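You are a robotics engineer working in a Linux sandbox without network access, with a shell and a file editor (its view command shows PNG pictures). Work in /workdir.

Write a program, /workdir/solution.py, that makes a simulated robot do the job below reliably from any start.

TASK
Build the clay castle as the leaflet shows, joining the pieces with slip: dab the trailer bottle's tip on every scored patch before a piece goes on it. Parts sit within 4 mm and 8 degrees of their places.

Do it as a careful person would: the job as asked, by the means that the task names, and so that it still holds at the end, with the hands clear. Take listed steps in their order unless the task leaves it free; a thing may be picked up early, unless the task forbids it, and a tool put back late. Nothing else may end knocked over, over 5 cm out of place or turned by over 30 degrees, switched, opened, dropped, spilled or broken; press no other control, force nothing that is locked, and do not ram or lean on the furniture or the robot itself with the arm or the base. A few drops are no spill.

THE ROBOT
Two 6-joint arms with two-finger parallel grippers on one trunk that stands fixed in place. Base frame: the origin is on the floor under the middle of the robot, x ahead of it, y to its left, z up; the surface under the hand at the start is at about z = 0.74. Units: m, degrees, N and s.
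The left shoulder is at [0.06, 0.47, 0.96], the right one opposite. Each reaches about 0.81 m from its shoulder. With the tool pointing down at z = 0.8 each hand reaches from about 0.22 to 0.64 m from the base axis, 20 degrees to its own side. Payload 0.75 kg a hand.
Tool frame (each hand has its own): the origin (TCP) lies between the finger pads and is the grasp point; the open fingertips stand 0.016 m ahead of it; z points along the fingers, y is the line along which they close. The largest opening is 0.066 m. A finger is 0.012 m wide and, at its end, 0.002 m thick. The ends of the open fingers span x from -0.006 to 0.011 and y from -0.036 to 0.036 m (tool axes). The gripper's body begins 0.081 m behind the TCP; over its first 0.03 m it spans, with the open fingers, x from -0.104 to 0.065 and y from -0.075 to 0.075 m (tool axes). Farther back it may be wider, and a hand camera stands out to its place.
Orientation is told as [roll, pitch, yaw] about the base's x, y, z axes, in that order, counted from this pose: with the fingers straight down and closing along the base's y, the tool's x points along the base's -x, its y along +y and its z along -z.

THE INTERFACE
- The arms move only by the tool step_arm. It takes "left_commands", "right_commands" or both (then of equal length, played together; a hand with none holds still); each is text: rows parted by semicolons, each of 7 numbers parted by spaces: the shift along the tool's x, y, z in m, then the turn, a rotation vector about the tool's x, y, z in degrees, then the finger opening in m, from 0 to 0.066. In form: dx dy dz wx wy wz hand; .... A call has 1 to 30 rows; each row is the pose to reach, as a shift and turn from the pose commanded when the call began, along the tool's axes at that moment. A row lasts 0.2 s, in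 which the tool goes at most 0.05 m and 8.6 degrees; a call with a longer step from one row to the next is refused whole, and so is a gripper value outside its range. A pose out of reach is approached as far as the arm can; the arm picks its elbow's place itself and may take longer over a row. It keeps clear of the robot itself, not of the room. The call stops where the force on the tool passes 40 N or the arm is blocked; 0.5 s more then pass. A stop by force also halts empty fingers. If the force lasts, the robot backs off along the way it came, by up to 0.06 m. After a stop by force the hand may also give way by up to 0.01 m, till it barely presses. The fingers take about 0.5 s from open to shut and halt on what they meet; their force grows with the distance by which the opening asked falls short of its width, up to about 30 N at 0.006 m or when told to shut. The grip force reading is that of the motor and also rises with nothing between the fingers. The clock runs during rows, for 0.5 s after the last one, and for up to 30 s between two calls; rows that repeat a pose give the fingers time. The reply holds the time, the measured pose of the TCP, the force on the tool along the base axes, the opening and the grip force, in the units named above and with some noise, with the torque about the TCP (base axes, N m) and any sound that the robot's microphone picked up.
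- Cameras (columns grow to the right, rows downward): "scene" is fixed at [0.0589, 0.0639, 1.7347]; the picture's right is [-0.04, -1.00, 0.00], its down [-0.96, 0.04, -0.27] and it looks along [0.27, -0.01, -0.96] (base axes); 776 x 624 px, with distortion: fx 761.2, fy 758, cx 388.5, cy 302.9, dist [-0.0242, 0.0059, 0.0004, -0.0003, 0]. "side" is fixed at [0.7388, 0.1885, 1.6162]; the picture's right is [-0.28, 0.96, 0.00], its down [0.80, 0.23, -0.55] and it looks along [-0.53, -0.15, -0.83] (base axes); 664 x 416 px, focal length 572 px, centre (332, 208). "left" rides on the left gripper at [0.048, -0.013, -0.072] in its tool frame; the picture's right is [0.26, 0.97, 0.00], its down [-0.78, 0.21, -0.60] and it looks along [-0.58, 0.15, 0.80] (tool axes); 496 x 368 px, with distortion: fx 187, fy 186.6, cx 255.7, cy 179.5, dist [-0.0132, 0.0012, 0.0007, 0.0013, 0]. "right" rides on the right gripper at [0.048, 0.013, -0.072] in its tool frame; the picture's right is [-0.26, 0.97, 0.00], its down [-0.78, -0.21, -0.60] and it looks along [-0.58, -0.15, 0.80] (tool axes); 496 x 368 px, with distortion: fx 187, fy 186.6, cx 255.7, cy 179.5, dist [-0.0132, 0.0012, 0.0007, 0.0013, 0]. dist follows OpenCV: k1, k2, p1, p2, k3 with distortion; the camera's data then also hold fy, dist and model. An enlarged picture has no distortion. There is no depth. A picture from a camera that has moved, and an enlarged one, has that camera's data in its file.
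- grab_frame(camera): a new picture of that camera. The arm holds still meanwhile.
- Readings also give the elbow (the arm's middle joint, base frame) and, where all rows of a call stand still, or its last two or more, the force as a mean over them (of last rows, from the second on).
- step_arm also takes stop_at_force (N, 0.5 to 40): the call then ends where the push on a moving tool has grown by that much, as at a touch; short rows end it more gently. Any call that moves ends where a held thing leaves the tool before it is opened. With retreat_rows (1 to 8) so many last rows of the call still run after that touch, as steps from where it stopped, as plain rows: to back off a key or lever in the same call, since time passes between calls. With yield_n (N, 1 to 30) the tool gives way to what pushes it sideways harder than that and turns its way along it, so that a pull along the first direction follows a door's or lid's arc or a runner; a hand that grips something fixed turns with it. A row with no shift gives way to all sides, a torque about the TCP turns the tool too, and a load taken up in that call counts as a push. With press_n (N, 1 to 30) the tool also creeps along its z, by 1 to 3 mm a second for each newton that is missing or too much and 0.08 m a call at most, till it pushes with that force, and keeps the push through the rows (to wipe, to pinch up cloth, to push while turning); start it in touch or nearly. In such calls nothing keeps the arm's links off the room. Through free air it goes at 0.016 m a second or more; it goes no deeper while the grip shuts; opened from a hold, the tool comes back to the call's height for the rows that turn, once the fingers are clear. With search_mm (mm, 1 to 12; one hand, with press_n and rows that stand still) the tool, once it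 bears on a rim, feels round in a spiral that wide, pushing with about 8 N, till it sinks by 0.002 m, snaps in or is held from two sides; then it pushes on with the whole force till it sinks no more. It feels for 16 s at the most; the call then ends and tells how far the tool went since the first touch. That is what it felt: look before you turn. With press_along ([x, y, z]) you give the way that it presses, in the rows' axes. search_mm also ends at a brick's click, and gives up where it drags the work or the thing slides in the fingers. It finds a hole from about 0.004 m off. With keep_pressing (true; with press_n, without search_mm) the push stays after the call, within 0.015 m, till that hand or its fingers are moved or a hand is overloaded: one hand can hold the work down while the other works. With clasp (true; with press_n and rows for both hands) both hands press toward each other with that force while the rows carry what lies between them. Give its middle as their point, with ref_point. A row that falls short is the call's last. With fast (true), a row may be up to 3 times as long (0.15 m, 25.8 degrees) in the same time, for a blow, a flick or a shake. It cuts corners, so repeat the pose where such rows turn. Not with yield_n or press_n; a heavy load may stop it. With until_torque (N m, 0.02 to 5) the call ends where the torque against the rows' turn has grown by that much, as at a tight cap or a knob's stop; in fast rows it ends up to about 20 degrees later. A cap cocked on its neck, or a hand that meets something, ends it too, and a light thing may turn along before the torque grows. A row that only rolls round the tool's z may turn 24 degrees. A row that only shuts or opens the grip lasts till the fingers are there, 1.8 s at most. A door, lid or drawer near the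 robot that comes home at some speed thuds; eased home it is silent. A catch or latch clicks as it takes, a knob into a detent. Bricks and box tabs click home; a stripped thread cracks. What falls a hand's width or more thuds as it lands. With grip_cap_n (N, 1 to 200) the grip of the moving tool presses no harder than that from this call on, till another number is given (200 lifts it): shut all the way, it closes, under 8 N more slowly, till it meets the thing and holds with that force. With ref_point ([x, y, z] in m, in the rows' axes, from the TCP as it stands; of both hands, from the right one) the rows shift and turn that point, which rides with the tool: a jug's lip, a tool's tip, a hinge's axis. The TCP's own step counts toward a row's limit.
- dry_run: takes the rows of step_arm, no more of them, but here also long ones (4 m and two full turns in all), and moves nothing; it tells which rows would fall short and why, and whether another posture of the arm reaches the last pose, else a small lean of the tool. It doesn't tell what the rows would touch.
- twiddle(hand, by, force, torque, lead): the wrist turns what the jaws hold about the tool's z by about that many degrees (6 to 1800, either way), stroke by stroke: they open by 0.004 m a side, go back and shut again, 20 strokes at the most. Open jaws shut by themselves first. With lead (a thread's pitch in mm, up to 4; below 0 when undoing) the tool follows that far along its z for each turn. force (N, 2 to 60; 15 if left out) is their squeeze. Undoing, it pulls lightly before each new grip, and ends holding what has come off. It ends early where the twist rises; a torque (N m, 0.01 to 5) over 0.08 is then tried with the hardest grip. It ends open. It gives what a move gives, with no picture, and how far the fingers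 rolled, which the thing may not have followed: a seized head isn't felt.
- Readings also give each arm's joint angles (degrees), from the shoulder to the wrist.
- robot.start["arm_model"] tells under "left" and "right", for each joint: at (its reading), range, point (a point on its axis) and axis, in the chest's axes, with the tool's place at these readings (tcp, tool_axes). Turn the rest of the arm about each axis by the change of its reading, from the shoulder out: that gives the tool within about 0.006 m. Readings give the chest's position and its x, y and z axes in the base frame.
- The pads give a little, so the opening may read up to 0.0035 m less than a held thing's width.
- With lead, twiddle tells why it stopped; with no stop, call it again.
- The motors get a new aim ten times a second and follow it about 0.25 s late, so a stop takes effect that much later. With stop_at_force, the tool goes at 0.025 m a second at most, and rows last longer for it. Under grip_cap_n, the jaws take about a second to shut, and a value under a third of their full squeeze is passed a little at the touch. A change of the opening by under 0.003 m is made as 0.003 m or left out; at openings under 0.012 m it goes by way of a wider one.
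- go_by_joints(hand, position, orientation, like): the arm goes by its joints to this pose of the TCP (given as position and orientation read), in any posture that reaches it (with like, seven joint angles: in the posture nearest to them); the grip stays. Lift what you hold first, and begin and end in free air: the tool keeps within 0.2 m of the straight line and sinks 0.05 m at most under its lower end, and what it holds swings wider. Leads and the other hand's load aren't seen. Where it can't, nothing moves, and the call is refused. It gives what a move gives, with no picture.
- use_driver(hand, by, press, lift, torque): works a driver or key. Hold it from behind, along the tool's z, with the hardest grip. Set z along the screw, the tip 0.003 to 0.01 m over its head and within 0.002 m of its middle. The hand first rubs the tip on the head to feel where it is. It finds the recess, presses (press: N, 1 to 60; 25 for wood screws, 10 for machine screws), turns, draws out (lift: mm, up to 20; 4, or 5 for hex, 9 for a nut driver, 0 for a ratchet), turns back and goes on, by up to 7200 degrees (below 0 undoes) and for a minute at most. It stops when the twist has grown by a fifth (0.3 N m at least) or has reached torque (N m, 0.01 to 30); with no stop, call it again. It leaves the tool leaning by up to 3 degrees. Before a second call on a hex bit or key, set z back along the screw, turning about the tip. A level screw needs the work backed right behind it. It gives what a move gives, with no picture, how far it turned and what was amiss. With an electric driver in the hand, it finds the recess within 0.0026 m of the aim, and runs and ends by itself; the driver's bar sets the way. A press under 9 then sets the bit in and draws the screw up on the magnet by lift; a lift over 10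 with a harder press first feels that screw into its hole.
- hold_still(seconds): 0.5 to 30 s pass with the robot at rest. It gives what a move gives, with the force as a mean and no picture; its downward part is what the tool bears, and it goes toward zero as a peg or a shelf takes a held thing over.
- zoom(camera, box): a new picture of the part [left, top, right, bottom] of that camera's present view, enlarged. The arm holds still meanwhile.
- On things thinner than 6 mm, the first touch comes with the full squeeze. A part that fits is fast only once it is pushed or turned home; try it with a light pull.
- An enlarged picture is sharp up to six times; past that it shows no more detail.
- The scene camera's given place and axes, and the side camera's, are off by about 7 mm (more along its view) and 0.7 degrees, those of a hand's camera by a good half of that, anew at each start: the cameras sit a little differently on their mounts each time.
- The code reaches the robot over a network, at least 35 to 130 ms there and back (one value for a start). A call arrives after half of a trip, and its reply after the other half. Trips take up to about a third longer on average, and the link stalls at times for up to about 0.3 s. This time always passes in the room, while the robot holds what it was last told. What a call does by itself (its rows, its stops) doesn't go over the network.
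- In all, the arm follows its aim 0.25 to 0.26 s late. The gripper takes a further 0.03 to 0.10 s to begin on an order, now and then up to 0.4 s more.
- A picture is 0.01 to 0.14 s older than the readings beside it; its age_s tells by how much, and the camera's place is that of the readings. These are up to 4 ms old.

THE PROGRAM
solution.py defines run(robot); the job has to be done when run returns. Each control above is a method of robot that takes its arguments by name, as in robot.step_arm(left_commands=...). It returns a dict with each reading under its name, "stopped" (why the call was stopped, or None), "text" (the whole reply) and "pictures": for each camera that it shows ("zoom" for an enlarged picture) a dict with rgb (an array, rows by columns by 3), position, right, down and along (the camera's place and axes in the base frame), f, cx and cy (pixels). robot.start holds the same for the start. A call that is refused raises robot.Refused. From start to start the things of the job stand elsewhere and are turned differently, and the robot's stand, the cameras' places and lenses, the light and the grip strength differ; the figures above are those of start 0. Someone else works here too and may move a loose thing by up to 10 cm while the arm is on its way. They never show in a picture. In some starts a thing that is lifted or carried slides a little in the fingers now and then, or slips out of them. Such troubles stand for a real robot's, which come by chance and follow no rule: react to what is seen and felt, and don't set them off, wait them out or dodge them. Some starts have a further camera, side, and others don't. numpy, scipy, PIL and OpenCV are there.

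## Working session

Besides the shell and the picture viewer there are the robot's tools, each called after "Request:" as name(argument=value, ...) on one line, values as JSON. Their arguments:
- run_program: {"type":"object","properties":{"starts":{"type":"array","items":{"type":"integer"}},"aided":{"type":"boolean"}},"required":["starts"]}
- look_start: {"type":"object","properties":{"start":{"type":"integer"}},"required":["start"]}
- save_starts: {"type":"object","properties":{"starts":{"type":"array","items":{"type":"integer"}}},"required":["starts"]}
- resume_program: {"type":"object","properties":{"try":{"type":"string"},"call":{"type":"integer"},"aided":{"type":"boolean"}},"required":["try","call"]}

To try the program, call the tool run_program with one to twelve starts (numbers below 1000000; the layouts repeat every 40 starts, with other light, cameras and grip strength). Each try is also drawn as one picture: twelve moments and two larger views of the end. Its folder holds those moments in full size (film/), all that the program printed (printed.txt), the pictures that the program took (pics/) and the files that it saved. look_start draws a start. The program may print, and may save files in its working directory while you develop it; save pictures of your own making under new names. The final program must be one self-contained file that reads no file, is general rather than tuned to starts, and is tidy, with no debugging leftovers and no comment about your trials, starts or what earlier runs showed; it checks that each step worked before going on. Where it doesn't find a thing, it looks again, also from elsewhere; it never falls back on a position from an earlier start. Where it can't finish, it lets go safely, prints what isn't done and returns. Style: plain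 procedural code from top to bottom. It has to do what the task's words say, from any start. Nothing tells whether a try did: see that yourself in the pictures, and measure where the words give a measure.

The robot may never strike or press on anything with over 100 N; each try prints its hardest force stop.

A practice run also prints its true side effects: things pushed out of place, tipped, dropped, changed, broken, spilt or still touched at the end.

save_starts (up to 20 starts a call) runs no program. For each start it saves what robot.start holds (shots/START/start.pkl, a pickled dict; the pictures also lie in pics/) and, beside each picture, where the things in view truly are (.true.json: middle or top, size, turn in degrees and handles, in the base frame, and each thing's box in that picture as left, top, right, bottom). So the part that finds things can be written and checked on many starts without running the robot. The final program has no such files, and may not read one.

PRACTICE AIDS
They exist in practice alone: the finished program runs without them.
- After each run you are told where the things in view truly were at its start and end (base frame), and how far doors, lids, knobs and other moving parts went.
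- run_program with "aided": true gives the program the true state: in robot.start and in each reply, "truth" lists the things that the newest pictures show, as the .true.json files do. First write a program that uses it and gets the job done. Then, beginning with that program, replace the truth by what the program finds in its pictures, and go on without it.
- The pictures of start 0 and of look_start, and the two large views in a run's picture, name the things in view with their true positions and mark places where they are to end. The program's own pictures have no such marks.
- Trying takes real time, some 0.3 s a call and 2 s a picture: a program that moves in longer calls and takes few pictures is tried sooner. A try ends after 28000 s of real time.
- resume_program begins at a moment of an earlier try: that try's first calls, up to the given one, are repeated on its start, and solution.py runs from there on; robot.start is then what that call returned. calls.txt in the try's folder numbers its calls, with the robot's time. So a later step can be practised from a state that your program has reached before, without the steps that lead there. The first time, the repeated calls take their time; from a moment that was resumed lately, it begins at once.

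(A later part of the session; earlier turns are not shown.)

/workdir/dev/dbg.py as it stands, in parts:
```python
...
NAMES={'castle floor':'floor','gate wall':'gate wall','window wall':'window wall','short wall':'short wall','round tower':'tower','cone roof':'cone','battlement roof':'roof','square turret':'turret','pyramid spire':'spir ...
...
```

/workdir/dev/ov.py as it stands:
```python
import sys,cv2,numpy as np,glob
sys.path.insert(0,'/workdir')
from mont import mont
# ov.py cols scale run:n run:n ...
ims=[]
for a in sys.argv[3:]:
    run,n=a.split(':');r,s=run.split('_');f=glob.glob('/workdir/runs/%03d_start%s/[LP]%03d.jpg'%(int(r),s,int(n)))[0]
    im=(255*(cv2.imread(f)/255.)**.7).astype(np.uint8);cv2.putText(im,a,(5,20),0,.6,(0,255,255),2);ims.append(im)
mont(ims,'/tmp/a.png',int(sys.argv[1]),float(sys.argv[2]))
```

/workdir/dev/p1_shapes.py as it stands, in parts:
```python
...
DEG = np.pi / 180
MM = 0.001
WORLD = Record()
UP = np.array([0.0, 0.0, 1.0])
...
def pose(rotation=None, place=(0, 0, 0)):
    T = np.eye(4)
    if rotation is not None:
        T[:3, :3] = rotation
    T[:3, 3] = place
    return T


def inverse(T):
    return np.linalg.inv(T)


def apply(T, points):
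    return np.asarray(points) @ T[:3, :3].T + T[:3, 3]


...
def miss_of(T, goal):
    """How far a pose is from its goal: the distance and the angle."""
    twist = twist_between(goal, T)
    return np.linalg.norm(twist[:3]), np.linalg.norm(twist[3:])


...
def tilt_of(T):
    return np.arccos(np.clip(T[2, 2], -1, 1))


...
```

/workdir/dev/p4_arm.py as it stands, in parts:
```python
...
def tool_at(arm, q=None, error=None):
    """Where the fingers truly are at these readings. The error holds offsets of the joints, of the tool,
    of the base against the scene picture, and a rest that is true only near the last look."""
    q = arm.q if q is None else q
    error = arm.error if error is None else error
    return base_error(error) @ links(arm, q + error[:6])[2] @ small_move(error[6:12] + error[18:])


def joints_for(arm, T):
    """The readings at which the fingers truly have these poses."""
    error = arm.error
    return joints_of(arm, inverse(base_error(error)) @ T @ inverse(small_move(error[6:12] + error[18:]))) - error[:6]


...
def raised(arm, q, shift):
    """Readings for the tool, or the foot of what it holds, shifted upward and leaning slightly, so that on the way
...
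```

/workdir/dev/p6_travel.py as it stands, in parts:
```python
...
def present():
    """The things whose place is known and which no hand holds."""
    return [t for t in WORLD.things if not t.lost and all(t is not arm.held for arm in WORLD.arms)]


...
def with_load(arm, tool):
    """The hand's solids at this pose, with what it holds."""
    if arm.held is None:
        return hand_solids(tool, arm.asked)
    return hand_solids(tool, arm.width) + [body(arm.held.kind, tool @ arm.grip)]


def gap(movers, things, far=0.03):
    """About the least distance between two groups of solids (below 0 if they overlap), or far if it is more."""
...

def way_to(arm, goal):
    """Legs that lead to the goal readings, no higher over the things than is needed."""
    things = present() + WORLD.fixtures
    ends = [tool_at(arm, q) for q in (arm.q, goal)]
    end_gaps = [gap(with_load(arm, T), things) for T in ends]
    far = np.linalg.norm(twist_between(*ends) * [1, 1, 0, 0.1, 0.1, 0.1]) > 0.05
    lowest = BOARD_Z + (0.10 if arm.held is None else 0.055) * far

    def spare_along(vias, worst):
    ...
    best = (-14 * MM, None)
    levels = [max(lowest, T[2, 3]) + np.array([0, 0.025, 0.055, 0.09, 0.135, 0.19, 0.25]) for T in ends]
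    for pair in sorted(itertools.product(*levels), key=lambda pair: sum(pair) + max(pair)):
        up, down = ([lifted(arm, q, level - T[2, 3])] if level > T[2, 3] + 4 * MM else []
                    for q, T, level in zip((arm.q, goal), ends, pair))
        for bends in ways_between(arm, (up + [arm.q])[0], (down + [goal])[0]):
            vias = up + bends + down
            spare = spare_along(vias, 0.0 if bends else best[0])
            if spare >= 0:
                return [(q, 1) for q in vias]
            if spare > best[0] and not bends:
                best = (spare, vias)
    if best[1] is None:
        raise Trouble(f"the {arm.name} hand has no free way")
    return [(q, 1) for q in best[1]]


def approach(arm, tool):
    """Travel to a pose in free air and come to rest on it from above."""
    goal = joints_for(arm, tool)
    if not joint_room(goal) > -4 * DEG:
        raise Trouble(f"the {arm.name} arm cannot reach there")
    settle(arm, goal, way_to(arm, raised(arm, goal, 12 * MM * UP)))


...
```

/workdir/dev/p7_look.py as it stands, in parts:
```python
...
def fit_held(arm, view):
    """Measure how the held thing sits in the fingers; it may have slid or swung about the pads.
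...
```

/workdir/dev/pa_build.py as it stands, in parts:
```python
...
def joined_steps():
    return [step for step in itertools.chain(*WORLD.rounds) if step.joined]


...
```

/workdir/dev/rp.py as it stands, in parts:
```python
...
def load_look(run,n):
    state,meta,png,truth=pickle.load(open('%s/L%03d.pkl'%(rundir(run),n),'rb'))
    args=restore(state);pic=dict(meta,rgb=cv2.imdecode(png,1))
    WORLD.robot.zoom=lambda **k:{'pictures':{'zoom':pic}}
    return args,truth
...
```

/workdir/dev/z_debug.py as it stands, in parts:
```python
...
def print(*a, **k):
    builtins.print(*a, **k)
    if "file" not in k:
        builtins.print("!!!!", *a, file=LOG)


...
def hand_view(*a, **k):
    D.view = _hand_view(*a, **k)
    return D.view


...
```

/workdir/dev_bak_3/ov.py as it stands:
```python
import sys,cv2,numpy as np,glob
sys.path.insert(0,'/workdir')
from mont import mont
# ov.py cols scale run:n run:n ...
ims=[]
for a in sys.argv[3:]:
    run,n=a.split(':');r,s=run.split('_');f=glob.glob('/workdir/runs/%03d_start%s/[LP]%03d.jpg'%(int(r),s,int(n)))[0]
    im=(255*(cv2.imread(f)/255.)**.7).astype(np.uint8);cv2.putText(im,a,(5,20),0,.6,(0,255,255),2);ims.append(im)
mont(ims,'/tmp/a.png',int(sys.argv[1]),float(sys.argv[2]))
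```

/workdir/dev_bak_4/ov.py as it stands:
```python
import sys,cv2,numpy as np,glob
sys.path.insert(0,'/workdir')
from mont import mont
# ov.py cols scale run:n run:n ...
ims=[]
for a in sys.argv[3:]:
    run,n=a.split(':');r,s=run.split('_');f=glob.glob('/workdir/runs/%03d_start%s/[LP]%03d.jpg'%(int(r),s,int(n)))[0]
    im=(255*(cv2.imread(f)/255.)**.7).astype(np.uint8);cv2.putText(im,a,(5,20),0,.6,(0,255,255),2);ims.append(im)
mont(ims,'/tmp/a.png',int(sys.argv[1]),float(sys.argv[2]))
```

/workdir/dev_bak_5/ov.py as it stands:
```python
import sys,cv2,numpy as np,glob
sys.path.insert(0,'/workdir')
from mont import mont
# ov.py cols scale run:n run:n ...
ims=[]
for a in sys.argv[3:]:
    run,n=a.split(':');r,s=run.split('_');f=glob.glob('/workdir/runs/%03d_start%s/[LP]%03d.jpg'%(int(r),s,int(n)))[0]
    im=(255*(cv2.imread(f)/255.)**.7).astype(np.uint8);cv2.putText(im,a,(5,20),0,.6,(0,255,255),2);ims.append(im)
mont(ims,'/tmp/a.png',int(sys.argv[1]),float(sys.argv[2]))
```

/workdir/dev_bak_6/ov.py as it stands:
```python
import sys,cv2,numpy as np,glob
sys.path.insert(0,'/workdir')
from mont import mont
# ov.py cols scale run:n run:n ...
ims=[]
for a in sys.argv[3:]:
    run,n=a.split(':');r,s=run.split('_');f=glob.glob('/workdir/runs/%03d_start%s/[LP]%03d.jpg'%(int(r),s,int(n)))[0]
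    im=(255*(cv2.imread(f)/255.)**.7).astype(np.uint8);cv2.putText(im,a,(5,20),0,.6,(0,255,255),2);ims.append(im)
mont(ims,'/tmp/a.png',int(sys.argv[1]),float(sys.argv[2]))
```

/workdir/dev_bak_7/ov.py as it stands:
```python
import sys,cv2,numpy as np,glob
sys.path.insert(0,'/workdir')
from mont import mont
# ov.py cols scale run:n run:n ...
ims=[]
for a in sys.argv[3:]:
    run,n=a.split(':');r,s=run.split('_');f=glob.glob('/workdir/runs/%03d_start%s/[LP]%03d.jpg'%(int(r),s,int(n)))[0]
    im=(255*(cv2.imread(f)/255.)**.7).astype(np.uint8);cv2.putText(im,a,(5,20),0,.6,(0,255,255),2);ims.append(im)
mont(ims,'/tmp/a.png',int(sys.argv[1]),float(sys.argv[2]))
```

View /tmp/a.png

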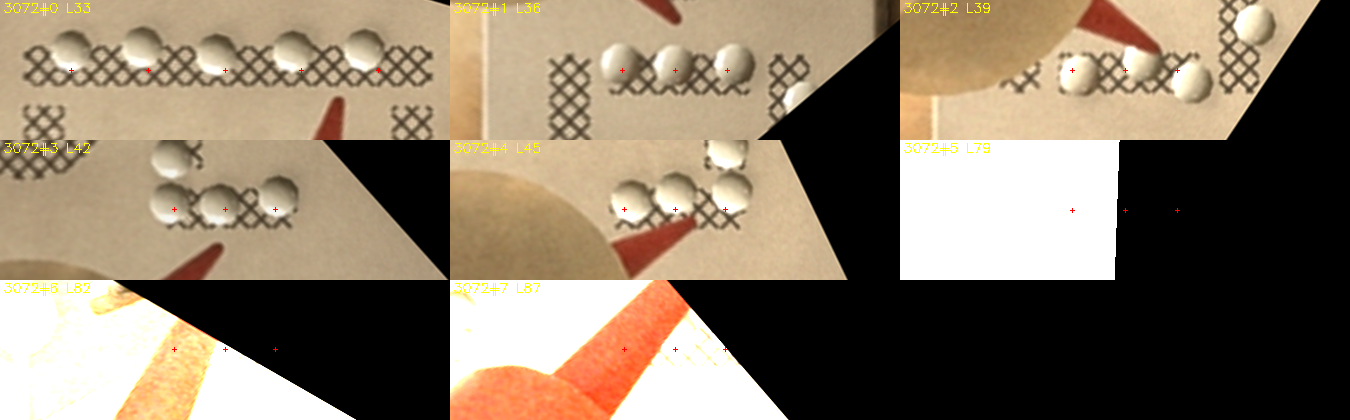

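```bash
cd /workdir/dev; sed -n 224,277p ../runs/048_start3072/log.txt | cut -c1-210 | sed 's/  */ /g'; sed -n 315,362p ../runs/048_start3072/log.txt | cut -c1-190| sed 's/  */ /g'
```

```text
[ 704 c260 p82] pick bottle right tilt 40 at [ 501.9 -368.6 760. ] cost 3.8
[ 712 c261 p82] settle miss [-0.6 1.1 2.4][-0.3 -0.7 -0.1] F [0.5, -0.2, 1.8]
[ 712 c262 p83] L74 r q0.91 0.2s tool[-0.5 -0.2 0.8][-0.1 0. 0.2] bottle(180,0.93,0.80)[-0.2 0.7 0.7][ 0.4 -0.3 0. ]
[ 715 c263 p83] settle miss [ 0.7 -1.4 -0.6][ 0.1 0. -0.3] F [1.5, -1.5, 0.5]
[ 718 c264 p83] settle miss [0.6 1.2 0.2][ 0.2 0.4 -0.1] F [0.6, 0.2, 4.0]
[ 719 c265 p83] fingers 0.0 -> 36.7
[ 721 c266 p83] dab_patch [ 37. -10.5 10. ] grip 40 in view True
[ 735 c268 p84] L75 r q0.88 0.1s tool[ 0.1 0.2 -0.7][ 0.1 -0.1 -0.1] floor(154,0.90,0.69)[-0.2 0.4 0. ][0.1 0. 0.2] held(249)[-1.9 -1. 1.2][ 0.1 -0.9 -0.4] true-mine [ 6.7 -10. -1.4]
[ 737 c269 p84] settle miss [-0.6 -0.7 -0.1][0.2 0.3 0.6] F [2.2, 0.4, 1.2]
[ 737 c270 p85] L76 r q1.07 0.1s tool[-0.1 -0.1 -0.3][-0. -0. 0.] held(250)[ 0.1 0.1 -0.1][-0. 0.1 -0. ] true-mine [ 6.8 -9.9 -2.2]
[ 740 c271 p85] settle touch miss [0.6 0.3 0.9][-0.1 -0.1 0.4] F [0.5, 1.1, 0.9]
[ 743 c272 p85] settle touch miss [-1.1 -0.8 0.4][-0.3 0.3 0.1] F [-3.3, -4.0, 1.8]
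[ 745 c273 p85] settle touch miss [-0.5 1.8 -0.4][ 0.2 -0.3 0.2] F [2.7, 4.7, 4.2]
[ 749 c276 p86] L77 r q1.03 0.2s tool[0. 0.1 0.3][0. 0. 0.] held(254)[ 1.7 -0. -1.6][0. 1.5 0. ] true-mine [ 6.7 -10. -2.2]
[ 751 c277 p86] settle miss [-0.6 -0.5 -3.1][-0.4 0.1 -0.1] F [1.0, 0.0, 0.3]
[ 751 c278 p87] L78 r q1.07 0.2s tool[-0. -0. 0.1][ 0. -0. -0.] held(245)[ 0.1 -0. -0. ][0.2 0.1 0.2] true-mine [ 6.6 -9.8 -1.8]
[ 754 c279 p87] settle touch miss [-0.2 -0.8 1.4][ 0.1 0.1 -0.1] F [-4.7, -3.6, 1.1]
[ 756 c280 p87] settle touch miss [ 0. -1.2 1.5][ 0.1 0.4 -0.1] F [-5.1, -5.1, 2.2]
[ 759 c281 p87] settle touch miss [0. 0.1 2.1][ 0.2 -0.1 0. ] F [-0.1, 0.0, 0.7]
[ 762 c284 p88] L79 r q1.05 0.2s tool[ 0. -0.1 0. ][ 0. 0.1 -0. ] held(244)[-0. 0. -0.][-0. -0. -0.] true-mine [ 7.2 -9.4 -1.9]
[ 762 c284 p88] dab_patch [-37.8 -22. 10. ] grip 41 in view True
[ 769 c286 p89] L80 r q0.93 0.1s tool[ 0.4 -0.6 -0.1][-0.1 0.1 0.2] floor(46,0.96,0.65)[-0.2 -0.2 0. ][-0. -0.1 -0. ] held(199)[ 0.4 0. -0.3][0.1 0.3 0.2] true-mine [ 3.7 -9.3 -1.2]
[ 772 c287 p89] settle miss [-2.3 1.7 0.8][-0. 0.2 0.3] F [0.8, 1.2, 1.0]
[ 774 c288 p89] settle touch miss [0.3 1.6 1.1][ 0.3 -0.2 -0. ] F [-2.0, -2.0, 2.3]
[ 776 c289 p89] settle touch miss [ 1.4 -0.8 1.1][0.2 0. 0.2] F [0.7, -0.1, 2.7]
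[ 779 c290 p89] settle touch miss [ 1.5 -3.1 1. ][-0. -0.1 -0. ] F [-3.6, -3.7, 1.9]
[ 782 c293 p90] L81 r q1.00 0.1s tool[-0.4 0.4 0.3][-0.1 -0. -0. ] held(254)[-0.1 -0. 0.1][-0.4 -0.1 -0.6] true-mine [ 4.2 -9.3 -1.3]
[ 786 c294 p90] settle miss [-4.4 3.1 -1.1][0.2 0.1 0.5] F [1.1, 1.4, 0.0]
[ 788 c295 p90] settle touch miss [1.2 0.4 4.5][ 0.4 -0.4 -0.1] F [-4.7, -4.0, 2.8]
[ 791 c296 p90] settle touch miss [ 3.2 -1.7 1.8][ 0. -0.3 -0.1] F [1.7, -0.8, 1.1]
[ 794 c297 p90] settle touch miss [ 2. -1.7 1.2][-0.1 -0.2 -0.2] F [1.4, 1.1, 1.9]
[ 797 c300 p91] L82 r q0.97 0.3s tool[ 0.5 -0. 0. ][-0. -0. 0.] held(249)[-3.7 2.3 0.8][-0.7 -2.3 1.3] true-mine [ 1.2 -16.1 3. ]
[ 797 c300 p91] dab_patch [ 17.6 -22. 10. ] grip 39 in view True
[ 799 c302 p92] L83 r q0.71 0.2s tool[-0.1 -0. -0. ][ 0. 0. -0.1] floor(266,0.73,0.62)[ 0.2 0.1 -0. ][ 0. -0. 0.1] held(252)[-0. -0.1 0.9][ 0. -0. -0.] true-mine [ -7.3 -13.8 4. ]
[ 802 c303 p92] settle miss [ 1.8 -1.2 1.1][ 0.1 -0. -0.1] F [0.8, 0.5, 1.5]
[ 802 c304 p93] L84 r q0.91 0.2s tool[-0. -0.1 0.4][-0. -0. 0.] held(250)[-1. 0.2 -0. ][-0.2 -1. -0. ] true-mine [ -6.7 -12.6 3.8]
[ 805 c305 p93] settle touch miss [ 0.7 -0.6 0.5][ 0.1 -0.2 -0.1] F [0.9, 0.7, 1.2]
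[ 807 c306 p93] settle touch miss [ 1.1 -1.7 -0.4][-0.1 -0. -0.1] F [1.2, -0.6, 1.1]
[ 810 c307 p93] settle touch miss [ 1.8 -1.6 -0.1][-0.3 -0.3 -0.1] F [1.0, 0.5, 2.0]
[ 813 c310 p94] L85 r q0.94 0.3s tool[-0.3 -0.1 0. ][ 0.1 -0. 0.1] held(236)[ 0.8 -0. 0.2][-0. 1. -0.] true-mine [ -7.4 -14.2 4. ]
[ 816 c311 p94] settle miss [ 0.9 -0.5 1.1][ 0.3 0.2 -0.5] F [0.5, 0.7, 2.2]
[ 816 c312 p95] L86 r q0.91 0.3s tool[ 0.5 -0.4 -0.8][-0. -0. 0.] held(238)[-0.2 -0.2 -0.8][ 0.1 -0.3 -0.1] true-mine [ -7.6 -13.2 2.9]
[ 818 c313 p95] settle touch miss [-1.4 -1. -2.1][-0.4 -0.2 0.3] F [-1.8, -2.1, 0.9]
[ 821 c314 p95] settle touch miss [ 0.8 -0.9 0.1][-0.3 -0.4 0.2] F [0.1, -0.4, 1.1]
[ 824 c315 p95] settle touch miss [ 2. -2.8 -2.1][-0.4 -0.2 0.1] F [0.4, -0.2, 1.6]
[ 827 c318 p96] L87 r q0.94 0.3s tool[-0.4 0.2 0.5][ 0. 0. -0.] held(237)[-1.1 0.2 0.5][-0.2 -1.2 0. ] true-mine [ -6.5 -12.8 3.2]
[ 827 c318 p96] put_down bottle on stand
[ 832 c319 p96] settle miss [ 1.1 -2.4 -2. ][-0.7 0.3 -0.2] F [0.5, -0.1, 1.3]
[ 832 c320 p97] L88 r q0.70 0.4s tool[-0.4 0.2 -0.3][-0.1 -0. 0. ] stand(34,0.72,0.47)[ 0.4 -0.2 0. ][0. 0. 0.] held(248)[ 2.2 0.2 -0.8][0.1 2.2 0. ] true-mine [ -2.4 -13.1 3.1]
[ 835 c321 p97] settle miss [-0.3 -0.5 0. ][-0.1 0.1 -0.4] F [0.7, -0.3, 1.4]
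[ 835 c322 p98] L89 r q0.62 0.5s tool[0.2 0.1 0.2][-0. 0. 0.1] stand(27,0.64,0.45)[-0.5 -1. -0. ][ 0. 0. -0.] held(249)[-1.1 0.5 0.7][-0.2 -1.1 0.3] true-mine [ -1.8 -11.4 3. ]
[ 838 c323 p98] settle touch miss [2.7 5.5 6.9][ 0.4 -0.7 0.3] F [1.0, -0.1, 8.3]
[ 838 c323 p98] touch_down -> 4.4 0.0s
[ 840 c325 p98] fingers 62.4 -> 62.6
[ 896 c361 p111] pick gate wall right tilt 30 at [460.4 65.1 748. ] cost 1.6
[ 909 c364 p111] settle miss [-1.8 0.6 3.5][ 0. -0.1 0.7] F [0.2, 1.3, 3.2]
[ 909 c365 p112] L103 r q0.79 0.1s tool[ 0.2 0.3 -0.6][ 0.1 -0.1 0. ] gate wall(266,0.81,0.60)[-0.2 0.2 0. ][0. 0.1 0.1]
[ 911 c366 p112] settle miss [-0.4 0.3 -0.8][-0.1 0.3 0.3] F [0.4, -0.2, 2.4]
[ 912 c367 p112] fingers 0.0 -> 9.4
[ 914 c368 p112] join gate wall
[ 917 c370 p113] L104 r q0.79 0.1s tool[-0. 0.3 -0. ][ 0.1 0.2 -0.1] floor(281,0.81,0.53)[-0.3 0.5 0. ][-0. -0.1 0.2] held(308)[ 0.4 -0.4 1.5][-0.1 0.7 -0.1] true-mine [-0.7 1.4 1.8]
[ 920 c371 p113] settle miss [ 0.2 1.6 -4.4][-0.1 0.2 0. ] F [-2.8, -5.3, 0.4]
[ 920 c372 p114] L105 r q0.93 0.1s tool[-0.1 -0.1 0.3][-0. 0. 0.] held(309)[-0.1 0. 0.1][-0. -0.4 0.1] true-mine [-1.3 1.5 1.8]
[ 922 c373 p114] settle miss [-0.9 -1. -2.4][-0.2 0.4 0.2] F [-4.0, -6.4, 0.5]
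[ 922 c374 p115] L106 r q0.96 0.1s tool[0.3 0.2 0.1][ 0.1 -0. -0. ] held(310)[ 0. -0. 0.1][-0. 0. 0.] true-mine [-0.6 0.6 2.1]
[ 926 c375 p115] settle miss [ 0.3 -0. 3.2][ 0.6 -0.1 0.2] F [0.4, 1.1, 1.7]
[ 926 c376 p116] L107 r q0.91 0.1s tool[-0.4 -0.2 0.1][-0. 0.1 0.1] held(300)[-0. 0. -0.3][ 0. -0. -0.1] true-mine [-0.2 0.6 2.1]
[ 928 c377 p116] settle touch miss [-0.2 -0.4 1.6][ 0.1 -0. -0.2] F [-2.6, -4.8, 4.3]
[ 928 c377 p116] touch_down -> -0.9 0.0s
[ 930 c379 p116] fingers 27.6 -> 27.4
[ 930 c380 p117] L108 r q0.75 0.1s tool[-0.2 0.4 0.1][ 0. 0. -0.] gate wall(279,0.77,0.59)[-1.2 0.5 -0. ][0.1 0. 0.3] floor(466,0.81,0.74)[ 0.1 0.1 -0. ][-0. -0. -0.1] true-mine [0.3 0.6 0.
[ 932 c382 p118] L109 r q0.69 0.1s tool[-0. -0.1 -0.1][-0. -0.1 0. ] gate wall(227,0.71,0.66)[0.1 0.4 0. ][ 0.1 0. -0.1] floor(455,0.81,0.66)[-0.1 0.3 0. ][-0.1 0. 0. ] true-mine [0.1 0.6 
!!!! JOIN 3 gate wall age [162, 127] first [607, 591]
[ 932 c382 p118] measure_castle -1
[ 936 c384 p119] L110 r q0.86 0.1s tool[-0.4 0. -0.7][-0.2 -0.2 -0. ] floor(684,0.88,0.86)[ 0.3 -0.3 0. ][ 0. 0.1 -0.1]
[ 936 c384 p119] seats true-mine win -0.5 -0.3 sho -0.3 -0.6 sho 0.2 -0.2 gat -0.1 -0.5
[ 936 c384 p119] measure_castle 1
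[ 938 c386 p120] L111 r q0.73 0.1s tool[-0.1 -0. 0.6][ 0. -0.1 0.1] floor(712,0.75,0.71)[ 0.2 -0.1 -0. ][0. 0.1 0. ]
[ 938 c386 p120] seats true-mine win -0.6 -0.3 sho -0.2 -0.4 sho 0.1 -0.2 gat -0.2 -0.5
[ 949 c388 p120] settle miss [-4.1 -3.9 1.7][-0.3 -0.2 -0.5] F [0.6, -0.9, 2.7]
[ 949 c389 p121] L112 l q0.78 0.1s tool[-0. -0.2 -0.2][-0.1 -0.2 0. ] floor(583,0.80,0.77)[ 0.3 -1. -0. ][ 0.1 0.1 -0.1]
[ 951 c390 p121] settle miss [3.8 1.2 1.2][0.1 0.3 0.2] F [0.3, -0.2, 2.4]
[ 951 c391 p122] L113 l q0.80 0.1s tool[-0.1 -0.2 -0.4][-0. -0. 0.] floor(644,0.82,0.79)[-0. -0.2 0. ][ 0. 0. -0.1]
[ 953 c392 p122] settle miss [1.8 1.1 0.9][ 0.1 -0. 0. ] F [-0.1, -0.5, 2.3]
[ 955 c393 p122] settle miss [-1. 0.2 0.3][-0. -0.1 -0.1] F [-2.1, 1.9, 2.9]
[ 956 c394 p122] fingers 0.0 -> 9.4
!!!! PULL short wall tool 3 floor 3 piece 3
[ 961 c399 p124] fingers 20.6 -> 20.5
[ 979 c403 p124] settle miss [0.4 1.5 2.1][0.3 0. 0. ] F [-0.2, -0.2, 1.9]
[ 979 c404 p125] L114 r q0.67 0.4s tool[ 1.5 -0.6 -0.1][-0. 0.2 -0.3] floor(599,0.69,0.53)[-3.8 3.5 -0. ][-0. -0.1 1.4]
[ 982 c405 p125] settle miss [-0.9 -0.6 0.6][-0.2 0. -0.2] F [-0.8, -3.2, 1.1]
[ 982 c406 p126] L115 r q0.73 0.1s tool[-0.4 0.3 -0.3][0. 0. 0.1] floor(611,0.75,0.63)[-0.3 0.5 0. ][-0. -0. 0.1]
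[ 985 c407 p126] settle miss [ 0.3 -1.3 0.7][ 0.2 0.1 -0. ] F [0.5, 0.3, 1.8]
[ 987 c408 p126] settle miss [-0.3 0.6 -1.6][-0.3 -0. 0.1] F [1.7, 2.3, 2.3]
[ 988 c409 p126] fingers 0.0 -> 9.4
!!!! PULL gate wall tool 14 floor 0 piece 15
[ 993 c414 p128] fingers 20.6 -> 20.2
[ 995 c415 p128] ROUND ['roof']
[ 995 c415 p128] pick bottle right tilt 20 at [ 502.6 -365.2 760. ] cost 0.1
[ 1000 c416 p128] settle miss [ 0.8 -1.7 -2.4][-0.4 0.6 -0.5] F [-0.1, -0.5, 2.3]
[ 1000 c417 p129] L116 r q0.31 0.5s tool[-0.3 -0.3 0.2][ 0.1 -0.1 0. ] bottle(127,0.36,0.29)[0. 0. 0.][0. 0. 0.]
!!!! 1000 s: the bottle is not where the right hand expected it
```

```bash
cd /workdir/dev; python3 ov.py 3 0.9 48_3072:80 48_3072:81 48_3072:82 48_3072:83 48_3072:87 48_3072:88 48_3072:89 48_3072:101 48_3072:102
```

```text
(no output)
```

View /tmp/a.png

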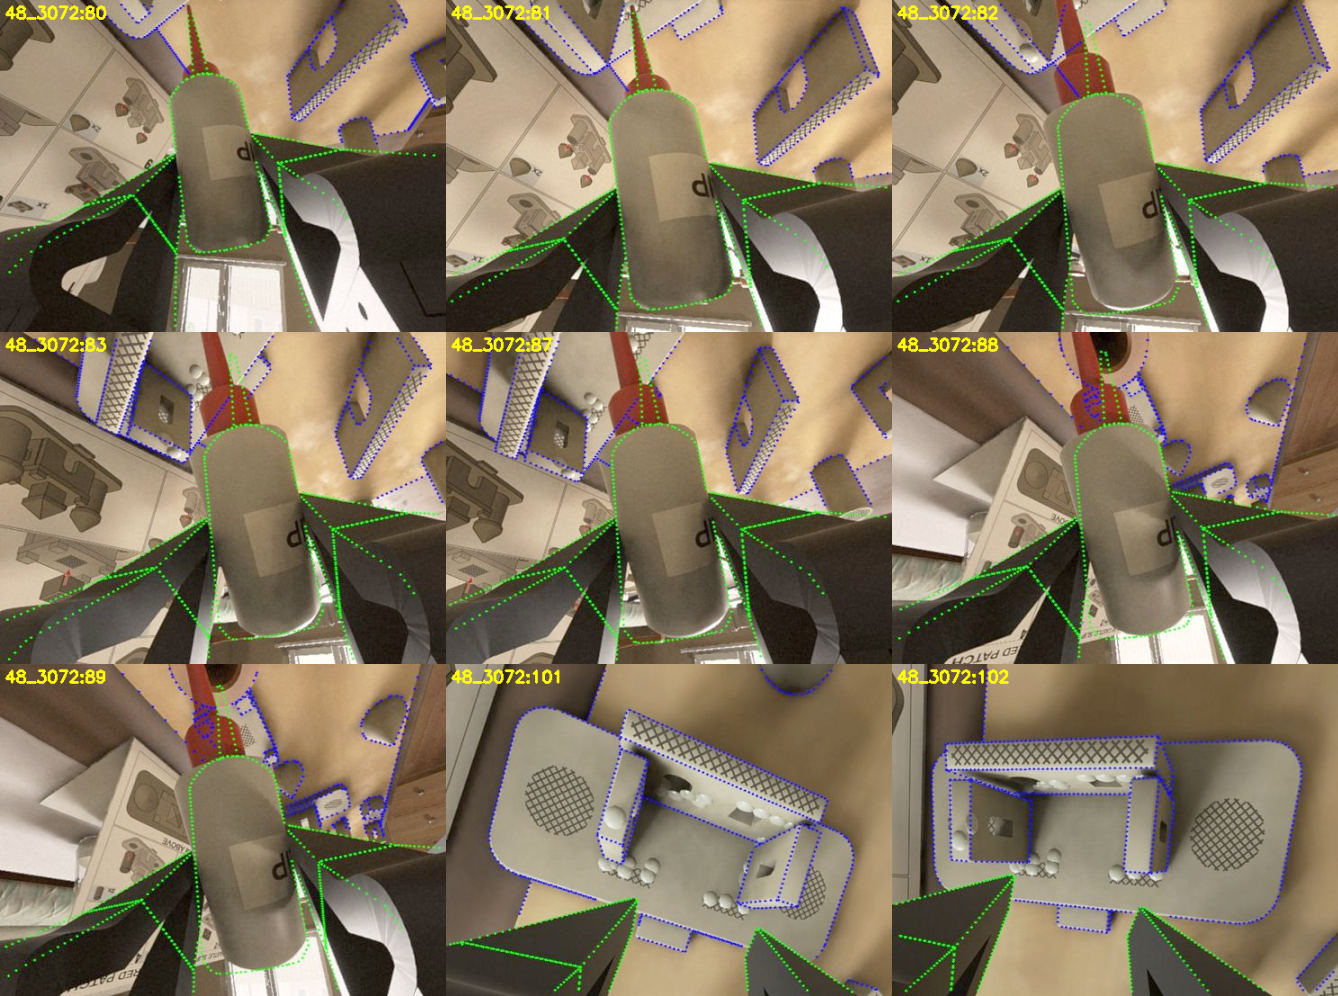

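```bash
cd /workdir/dev; export OMP_NUM_THREADS=1; cat > heldtry.py <<'E'
exec(open('/workdir/dev/rp.py').read())
_fit=fit
def fit(view,things,freedoms,*a,**k):
    r=_fit(view,things,freedoms,*a,**k);t=things[0];d,a=miss_of(inverse(tool_at(arm))@t.T,G)
    print('(m%.2f a%.2f n%d %.0fmm %.0fd)'%(t.match,t.amiss,t.seen,d/MM,a/DEG),end=' ');return r
for a in sys.argv[1:]:
    run,n=a.split(':');r,s=run.split('_')
    (arm,focus,points,least,*_),truth=load_look('%03d_start%s'%(int(r),s),int(n));G=arm.grip
    print(a,arm.held.kind,end=' ');view=hand_view(arm,points,least)
    try: fit_held(arm,view)
    except Trouble as e: print(e,end='')
    print('=> %.0fmm %.0fd'%tuple(np.array(miss_of(arm.grip,G))/[MM,DEG]),[(t['tilt'],t['centre']) for t in truth if NAMES.get(t['name'])==arm.held.kind],'mine tilt %.0f'%(tilt_of(tool_at(arm)@arm.grip)/DEG))
E
python3 heldtry.py 48_3072:{79,80,81,82,82,83,84,88,89}; sed -n '/def grasps_of/,/^def hand_costs/p' p9_route.py; grep -n "def cheapest" -A16 p*.py | cut -d- -f3-
```

```text
48_3072:79 bottle (m0.73 a0.30 n245 0mm 0d) => 0mm 0d [(25, [0.464, -0.01, 0.85])] mine tilt 24
48_3072:80 bottle (m0.90 a0.17 n200 0mm 0d) => 0mm 0d [(17, [0.525, 0.021, 0.853])] mine tilt 16
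48_3072:81 bottle (m0.86 a0.22 n245 0mm 0d) => 0mm 0d [(17, [0.521, 0.002, 0.851])] mine tilt 17
48_3072:82 bottle (m0.56 a0.51 n255 4mm 3d) (m0.57 a0.49 n254 5mm 3d) (m0.55 a0.51 n254 5mm 3d) (m0.73 a0.50 n252 38mm 23d) => 4mm 3d [(37, [0.517, -0.004, 0.856])] mine tilt 14
48_3072:82 bottle (m0.55 a0.52 n258 4mm 2d) (m0.58 a0.47 n253 5mm 3d) (m0.52 a0.53 n251 6mm 4d) (m0.72 a0.45 n250 39mm 23d) => 4mm 2d [(37, [0.517, -0.004, 0.856])] mine tilt 14
48_3072:83 bottle (m0.50 a0.55 n248 1mm 0d) (m0.55 a0.51 n247 1mm 0d) (m0.52 a0.54 n247 2mm 1d) (m0.63 a0.50 n239 40mm 25d) => 1mm 0d [(35, [0.496, -0.017, 0.856])] mine tilt 8
48_3072:84 bottle (m0.48 a0.59 n255 1mm 0d) (m0.48 a0.57 n250 1mm 1d) (m0.54 a0.52 n246 2mm 2d) (m0.47 a0.57 n253 1mm 0d) => 1mm 0d [(35, [0.496, -0.017, 0.841])] mine tilt 8
48_3072:88 bottle (m0.46 a0.56 n238 1mm 1d) (m0.48 a0.53 n244 1mm 1d) (m0.49 a0.54 n248 1mm 1d) (m0.51 a0.51 n233 16mm 14d) => 1mm 1d [(29, [0.493, -0.369, 0.911])] mine tilt 0
48_3072:89 bottle (m0.51 a0.49 n250 1mm 1d) (m0.50 a0.50 n250 0mm 0d) (m0.49 a0.52 n250 1mm 1d) (m0.50 a0.52 n251 0mm 0d) => 1mm 1d [(26, [0.493, -0.368, 0.914])] mine tilt 0
def grasps_of(kind):
    """Tool poses in the thing's frame, with the fingertips inside its outline; their widths and costs."""
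    shape, found = SHAPES[kind], []
    low, high = shape.parts[0].corners.min(0), shape.parts[0].corners.max(0)
    for (axis, x, z, past, cost), sign, angle in itertools.product(PINCHES[kind], (1, -1), range(0, 360, 10)):
        closing = sign * np.eye(3)[axis]
        along = rot_about(closing * angle * DEG) @ np.eye(3)[(axis + 1) % 3]
        across = np.cross(closing, along)
        spot = np.where(closing, (low + high) / 2, np.array([x, 0, z]) * MM)
        room = np.where(along > 0, high - spot, spot - low) - 1.6 * MM - 5 * MM * np.abs(across)
        advance = min([past * MM] + [r / abs(a) for r, a in zip(room, along) if abs(a) > 0.1])
        T = pose(np.c_[across, closing, along], spot + (advance - 16 * MM) * along - PADS[0] * across)
        if (sign > 0 or axis == 2) and advance > -2.5 * MM and gap([body("palm", T)], [body(kind, np.eye(4))]) > 0:
            found.append((T, (high - low)[axis], cost + max(across[2], 0) + (7 * MM - advance) / (15 * MM)))
    return Record(**dict(zip(("T", "width", "cost"), map(np.array, zip(*found)))))


def way_out(tool):
    """The most upward direction that keeps the open fingers on both sides of a thing."""
    way = UP - tool[2, 1] * tool[:3, 1]
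    return way / np.linalg.norm(way)


def corridor(tool, opening, others, rise):
    return min(gap(hand_solids(shifted(tool, h * way_out(tool)), opening), others, 14 * MM)
               for h in np.linspace(0, rise, int(rise / 0.02) + 2))


def crowding(tool, width, others, rise, slack=0.0):
    """A cost that grows as the open hand, on its way down, comes near other things or the ground."""
    opening = min(width + 12 * MM, WIDEST)
    near = corridor(tool, opening, others, rise)
    low = gap(hand_solids(tool, opening), [TABLE, WORLD.board], 1 * MM)
    if near < -2 * MM - slack or low < -2.5 * MM - slack:
        return np.inf
    return 3 * (1 - near / (14 * MM)) ** 2 + 4 * max(1.5 - near / MM, 0) + (1 - low / MM) / 2


def roomy_opening(tool, width, others):
    """The opening that leaves most room on both sides of each finger."""
    def room(opening):
        low = gap(hand_solids(tool, opening), [TABLE, WORLD.board], 1 * MM)
        return min(corridor(tool, opening, others, 0.02), (opening - width) / 2) + 2 * low

    return max((min(width + extra * MM, WIDEST) for extra in (7, 10, 13, 18, 24)), key=room)


def hand_costs(arm, tools, rise, slack=0.0):
p9_route.py:85:def cheapest(cost, extra):
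    """The index of the least cost and that cost; the part extra(index) is worked out only for the likely ones."""
    checked = np.zeros(len(cost), bool)
    while cost.min(initial=np.inf) < np.inf and not checked[cost.argmin()]:
        i = cost.argmin()
        cost[i], checked[i] = cost[i] + extra(i), True
    return (cost.argmin(), cost.min()) if len(cost) else (0, np.inf)


def free_places(piece, others, lying):
    """Poses in which a piece could rest on free parts of the board, with a cost for each."""
    board, shape, cell, corner = WORLD.board, piece.shape, 2 * MM, np.array([-0.4, -0.2])
    taken = np.zeros((200, 400), np.uint8)
    for thing in others:
        for part in thing.shape.parts:
            outline = ((apply(inverse(board.T) @ thing.T, part.corners)[:, :2] - corner) / cell).astype(np.int32)
            cv2.fillConvexPoly(taken, cv2.convexHull(outline), 1)

p9_route.py:126:def cheapest_chain(least):
    """least[state, arm, grasp] is the cost of holding so in state 0 (start), 1 (goal) or on the board.
    Gives the total and the carries as (from, to, arm, grasp)."""
    to_go, from_place = [least[1]], []
    for _ in range(3 if len(least) > 2 else 0):
        from_place.append((least[2:] + to_go[-1]).min((1, 2)) + CARRY_COST)
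        to_go.append((least[2:] + from_place[-1][:, None, None]).min(0))
    totals = [(least[0] + cost).min() for cost in to_go]
    state, carries = 0, []
    for remaining in range(int(np.argmin(totals)), -1, -1):
        arm, grasp = np.unravel_index(np.argmin(least[state] + to_go[remaining]), least.shape[1:])
        target = 2 + np.argmin(least[2:, arm, grasp] + from_place[remaining - 1]) if remaining else 1
        carries.append((state, target, arm, grasp))
        state = target
    return min(totals), carries
```

```bash
cd /workdir/dev; export OMP_NUM_THREADS=1; cat > /tmp/t.py <<'E'
exec(open('/workdir/dev/rp.py').read())
(arm,focus,points,least,*_),truth=load_look('048_start3072',82)
goal=arm.q;floor=WORLD.floor;patch=WORLD.rounds[0][3].patches[0];spots=apply(patch.under.seat,patch.spots)
B=tool_at(arm)@arm.grip;print('tip at L82',apply(inverse(floor.T),B[:3,3])/MM,'axis',floor.T[:3,:3].T@B[:3,2])
(arm,focus,points,least,*_),truth=load_look('048_start3072',81);floor=WORLD.floor
B=tool_at(arm)@arm.grip;print('tip at L81',apply(inverse(floor.T),B[:3,3])/MM,'axis',floor.T[:3,:3].T@B[:3,2], arm.q/DEG)
things=present()+WORLD.fixtures
def trace(legs):
    last=arm.q
    for q,_ in legs:
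        for s in np.linspace(last,q,7)[1:]:
            T=tool_at(arm,s);print('  ',(apply(inverse(floor.T),(T@arm.grip)[:3,3])/MM).round(),'gap %.1f'%(gap(with_load(arm,T),things)/MM),end='')
        print();last=q
R=B[:3,:3]
for k in (0,):
    q=joints_for(arm,pose(R,apply(floor.T,spots[0])+8*MM*UP)@inverse(arm.grip))
    print('approach');trace(way_to(arm,raised(arm,q,12*MM*UP))+[(raised(arm,q,12*MM*UP),1),(q,1)])
arm.q=joints_for(arm,pose(R,apply(floor.T,spots[-1])+15*MM*UP)@inverse(arm.grip))
print('leave');trace(way_to(arm,goal)+[(goal,1)])
E
python3 /tmp/t.py | sed 's/  */ /g'; sed -n 1,200p ../runs/048_start3072/calls.txt | tail -0; grep -n "^29[3-9]\|^300" ../runs/048_start3072/calls.txt | cut -c1-160
```

```text
tip at L82 [-19.164 -20.671 35.582] axis [ 0.117 -0.252 0.961]
tip at L81 [-20.502 -17.629 35.783] axis [ 0.119 -0.256 0.959] [ 46.241 48.058 53.532 4.922 45.699 -36.985]
approach
 [-21. -18. 45.] gap 9.2 [-21. -19. 54.] gap 9.1 [-21. -19. 63.] gap 9.0 [-21. -19. 72.] gap 9.2 [-21. -19. 82.] gap 17.5 [-20. -19. 91.] gap 26.3
 [-23. -19. 85.] gap 20.6 [-26. -20. 79.] gap 14.8 [-29. -21. 73.] gap 9.0 [-32. -22. 67.] gap 3.1 [-35. -22. 61.] gap 2.5 [-38. -23. 55.] gap 3.0
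 [-38. -23. 51.] gap 3.0 [-38. -23. 47.] gap 3.0 [-38. -23. 43.] gap 3.0 [-38. -23. 39.] gap 2.9 [-38. -23. 34.] gap 2.8 [-38. -22. 30.] gap 2.7
 [-38. -22. 28.] gap 2.6 [-38. -22. 26.] gap 2.5 [-38. -22. 24.] gap 2.4 [-38. -22. 22.] gap 2.4 [-38. -22. 20.] gap 2.3 [-38. -22. 18.] gap 2.2
leave
 [-18. -22. 27.] gap 12.0 [-18. -21. 28.] gap 11.7 [-19. -21. 30.] gap 11.3 [-19. -21. 32.] gap 11.0 [-19. -20. 34.] gap 10.7 [-20. -20. 35.] gap 10.4
293:293 782.6 s zoom
294:294 785.8 s step_arm
295:295 788.1 s step_arm
296:296 790.9 s step_arm
297:297 793.7 s step_arm
298:298 795.2 s step_arm
299:299 797.0 s step_arm
300:300 797.1 s zoom
```

```bash
cd /workdir/dev; export OMP_NUM_THREADS=1; cat >> /tmp/t.py <<'E'
(arm,focus,points,least,*_),truth=load_look('048_start3072',81);floor=WORLD.floor;things=present()+WORLD.fixtures
print('direct');trace([(raised(arm,q,12*MM*UP),1)])
for t in things:
    g=gap(with_load(arm,tool_at(arm,q)),[t])
    if g<.029: print(t.kind,g)
print([ (s.kind,s.seat[:3,3]/MM) for s in joined_steps()])
E
python3 /tmp/t.py | sed 's/  */ /g' | tail -5; sed -n 294p ../runs/048_start3072/calls.txt; ls ../runs/048_start3072 | grep -v "^[LPW][0-9]"
```

```text
 [-24. -19. 35.] gap 6.5 [-26. -19. 34.] gap 3.5 [-29. -20. 33.] gap 1.2 [-32. -21. 32.] gap 1.3 [-35. -22. 31.] gap 2.0 [-38. -22. 30.] gap 2.7
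floor 0.002213567221973106
table 0.027138815546626005
board 0.019138815546626393
[('window wall', array([-0.864, 21.87 , 9.958])), ('short wall', array([-36.179, -2.667, 10.042]))]
294 785.8 s step_arm
calls.txt
fault.txt
film
film.png
log.txt
pics
printed.txt
solution.py
```

```bash
cd /workdir/dev; export OMP_NUM_THREADS=1; cat >> /tmp/t.py <<'E'
src=open('/workdir/dev/p6_travel.py').read();src=src[src.index('def way_to'):src.index('def approach')]
exec(src.replace("            if spare >= 0:","            print('PAIR',(np.array(pair)/MM).round(),len(bends),round(spare/MM,1),np.round(np.array(end_gaps)/MM,1))\n            if spare >= 0:"))
way_to(arm,raised(arm,q,12*MM*UP))
E
python3 /tmp/t.py | grep PAIR | sed 's/  */ /g' | head -12
```

```text
PAIR [885. 880.] 0 -2.0 [9.5 2.7]
PAIR [885. 905.] 0 -1.0 [9.5 2.7]
PAIR [910. 880.] 0 -0.8 [9.5 2.7]
PAIR [910. 905.] 0 -1.7 [9.5 2.7]
PAIR [885. 935.] 0 -1.6 [9.5 2.7]
PAIR [940. 880.] 0 -1.6 [9.5 2.7]
PAIR [910. 935.] 0 -0.1 [9.5 2.7]
PAIR [940. 905.] 0 1.0 [9.5 2.7]
```

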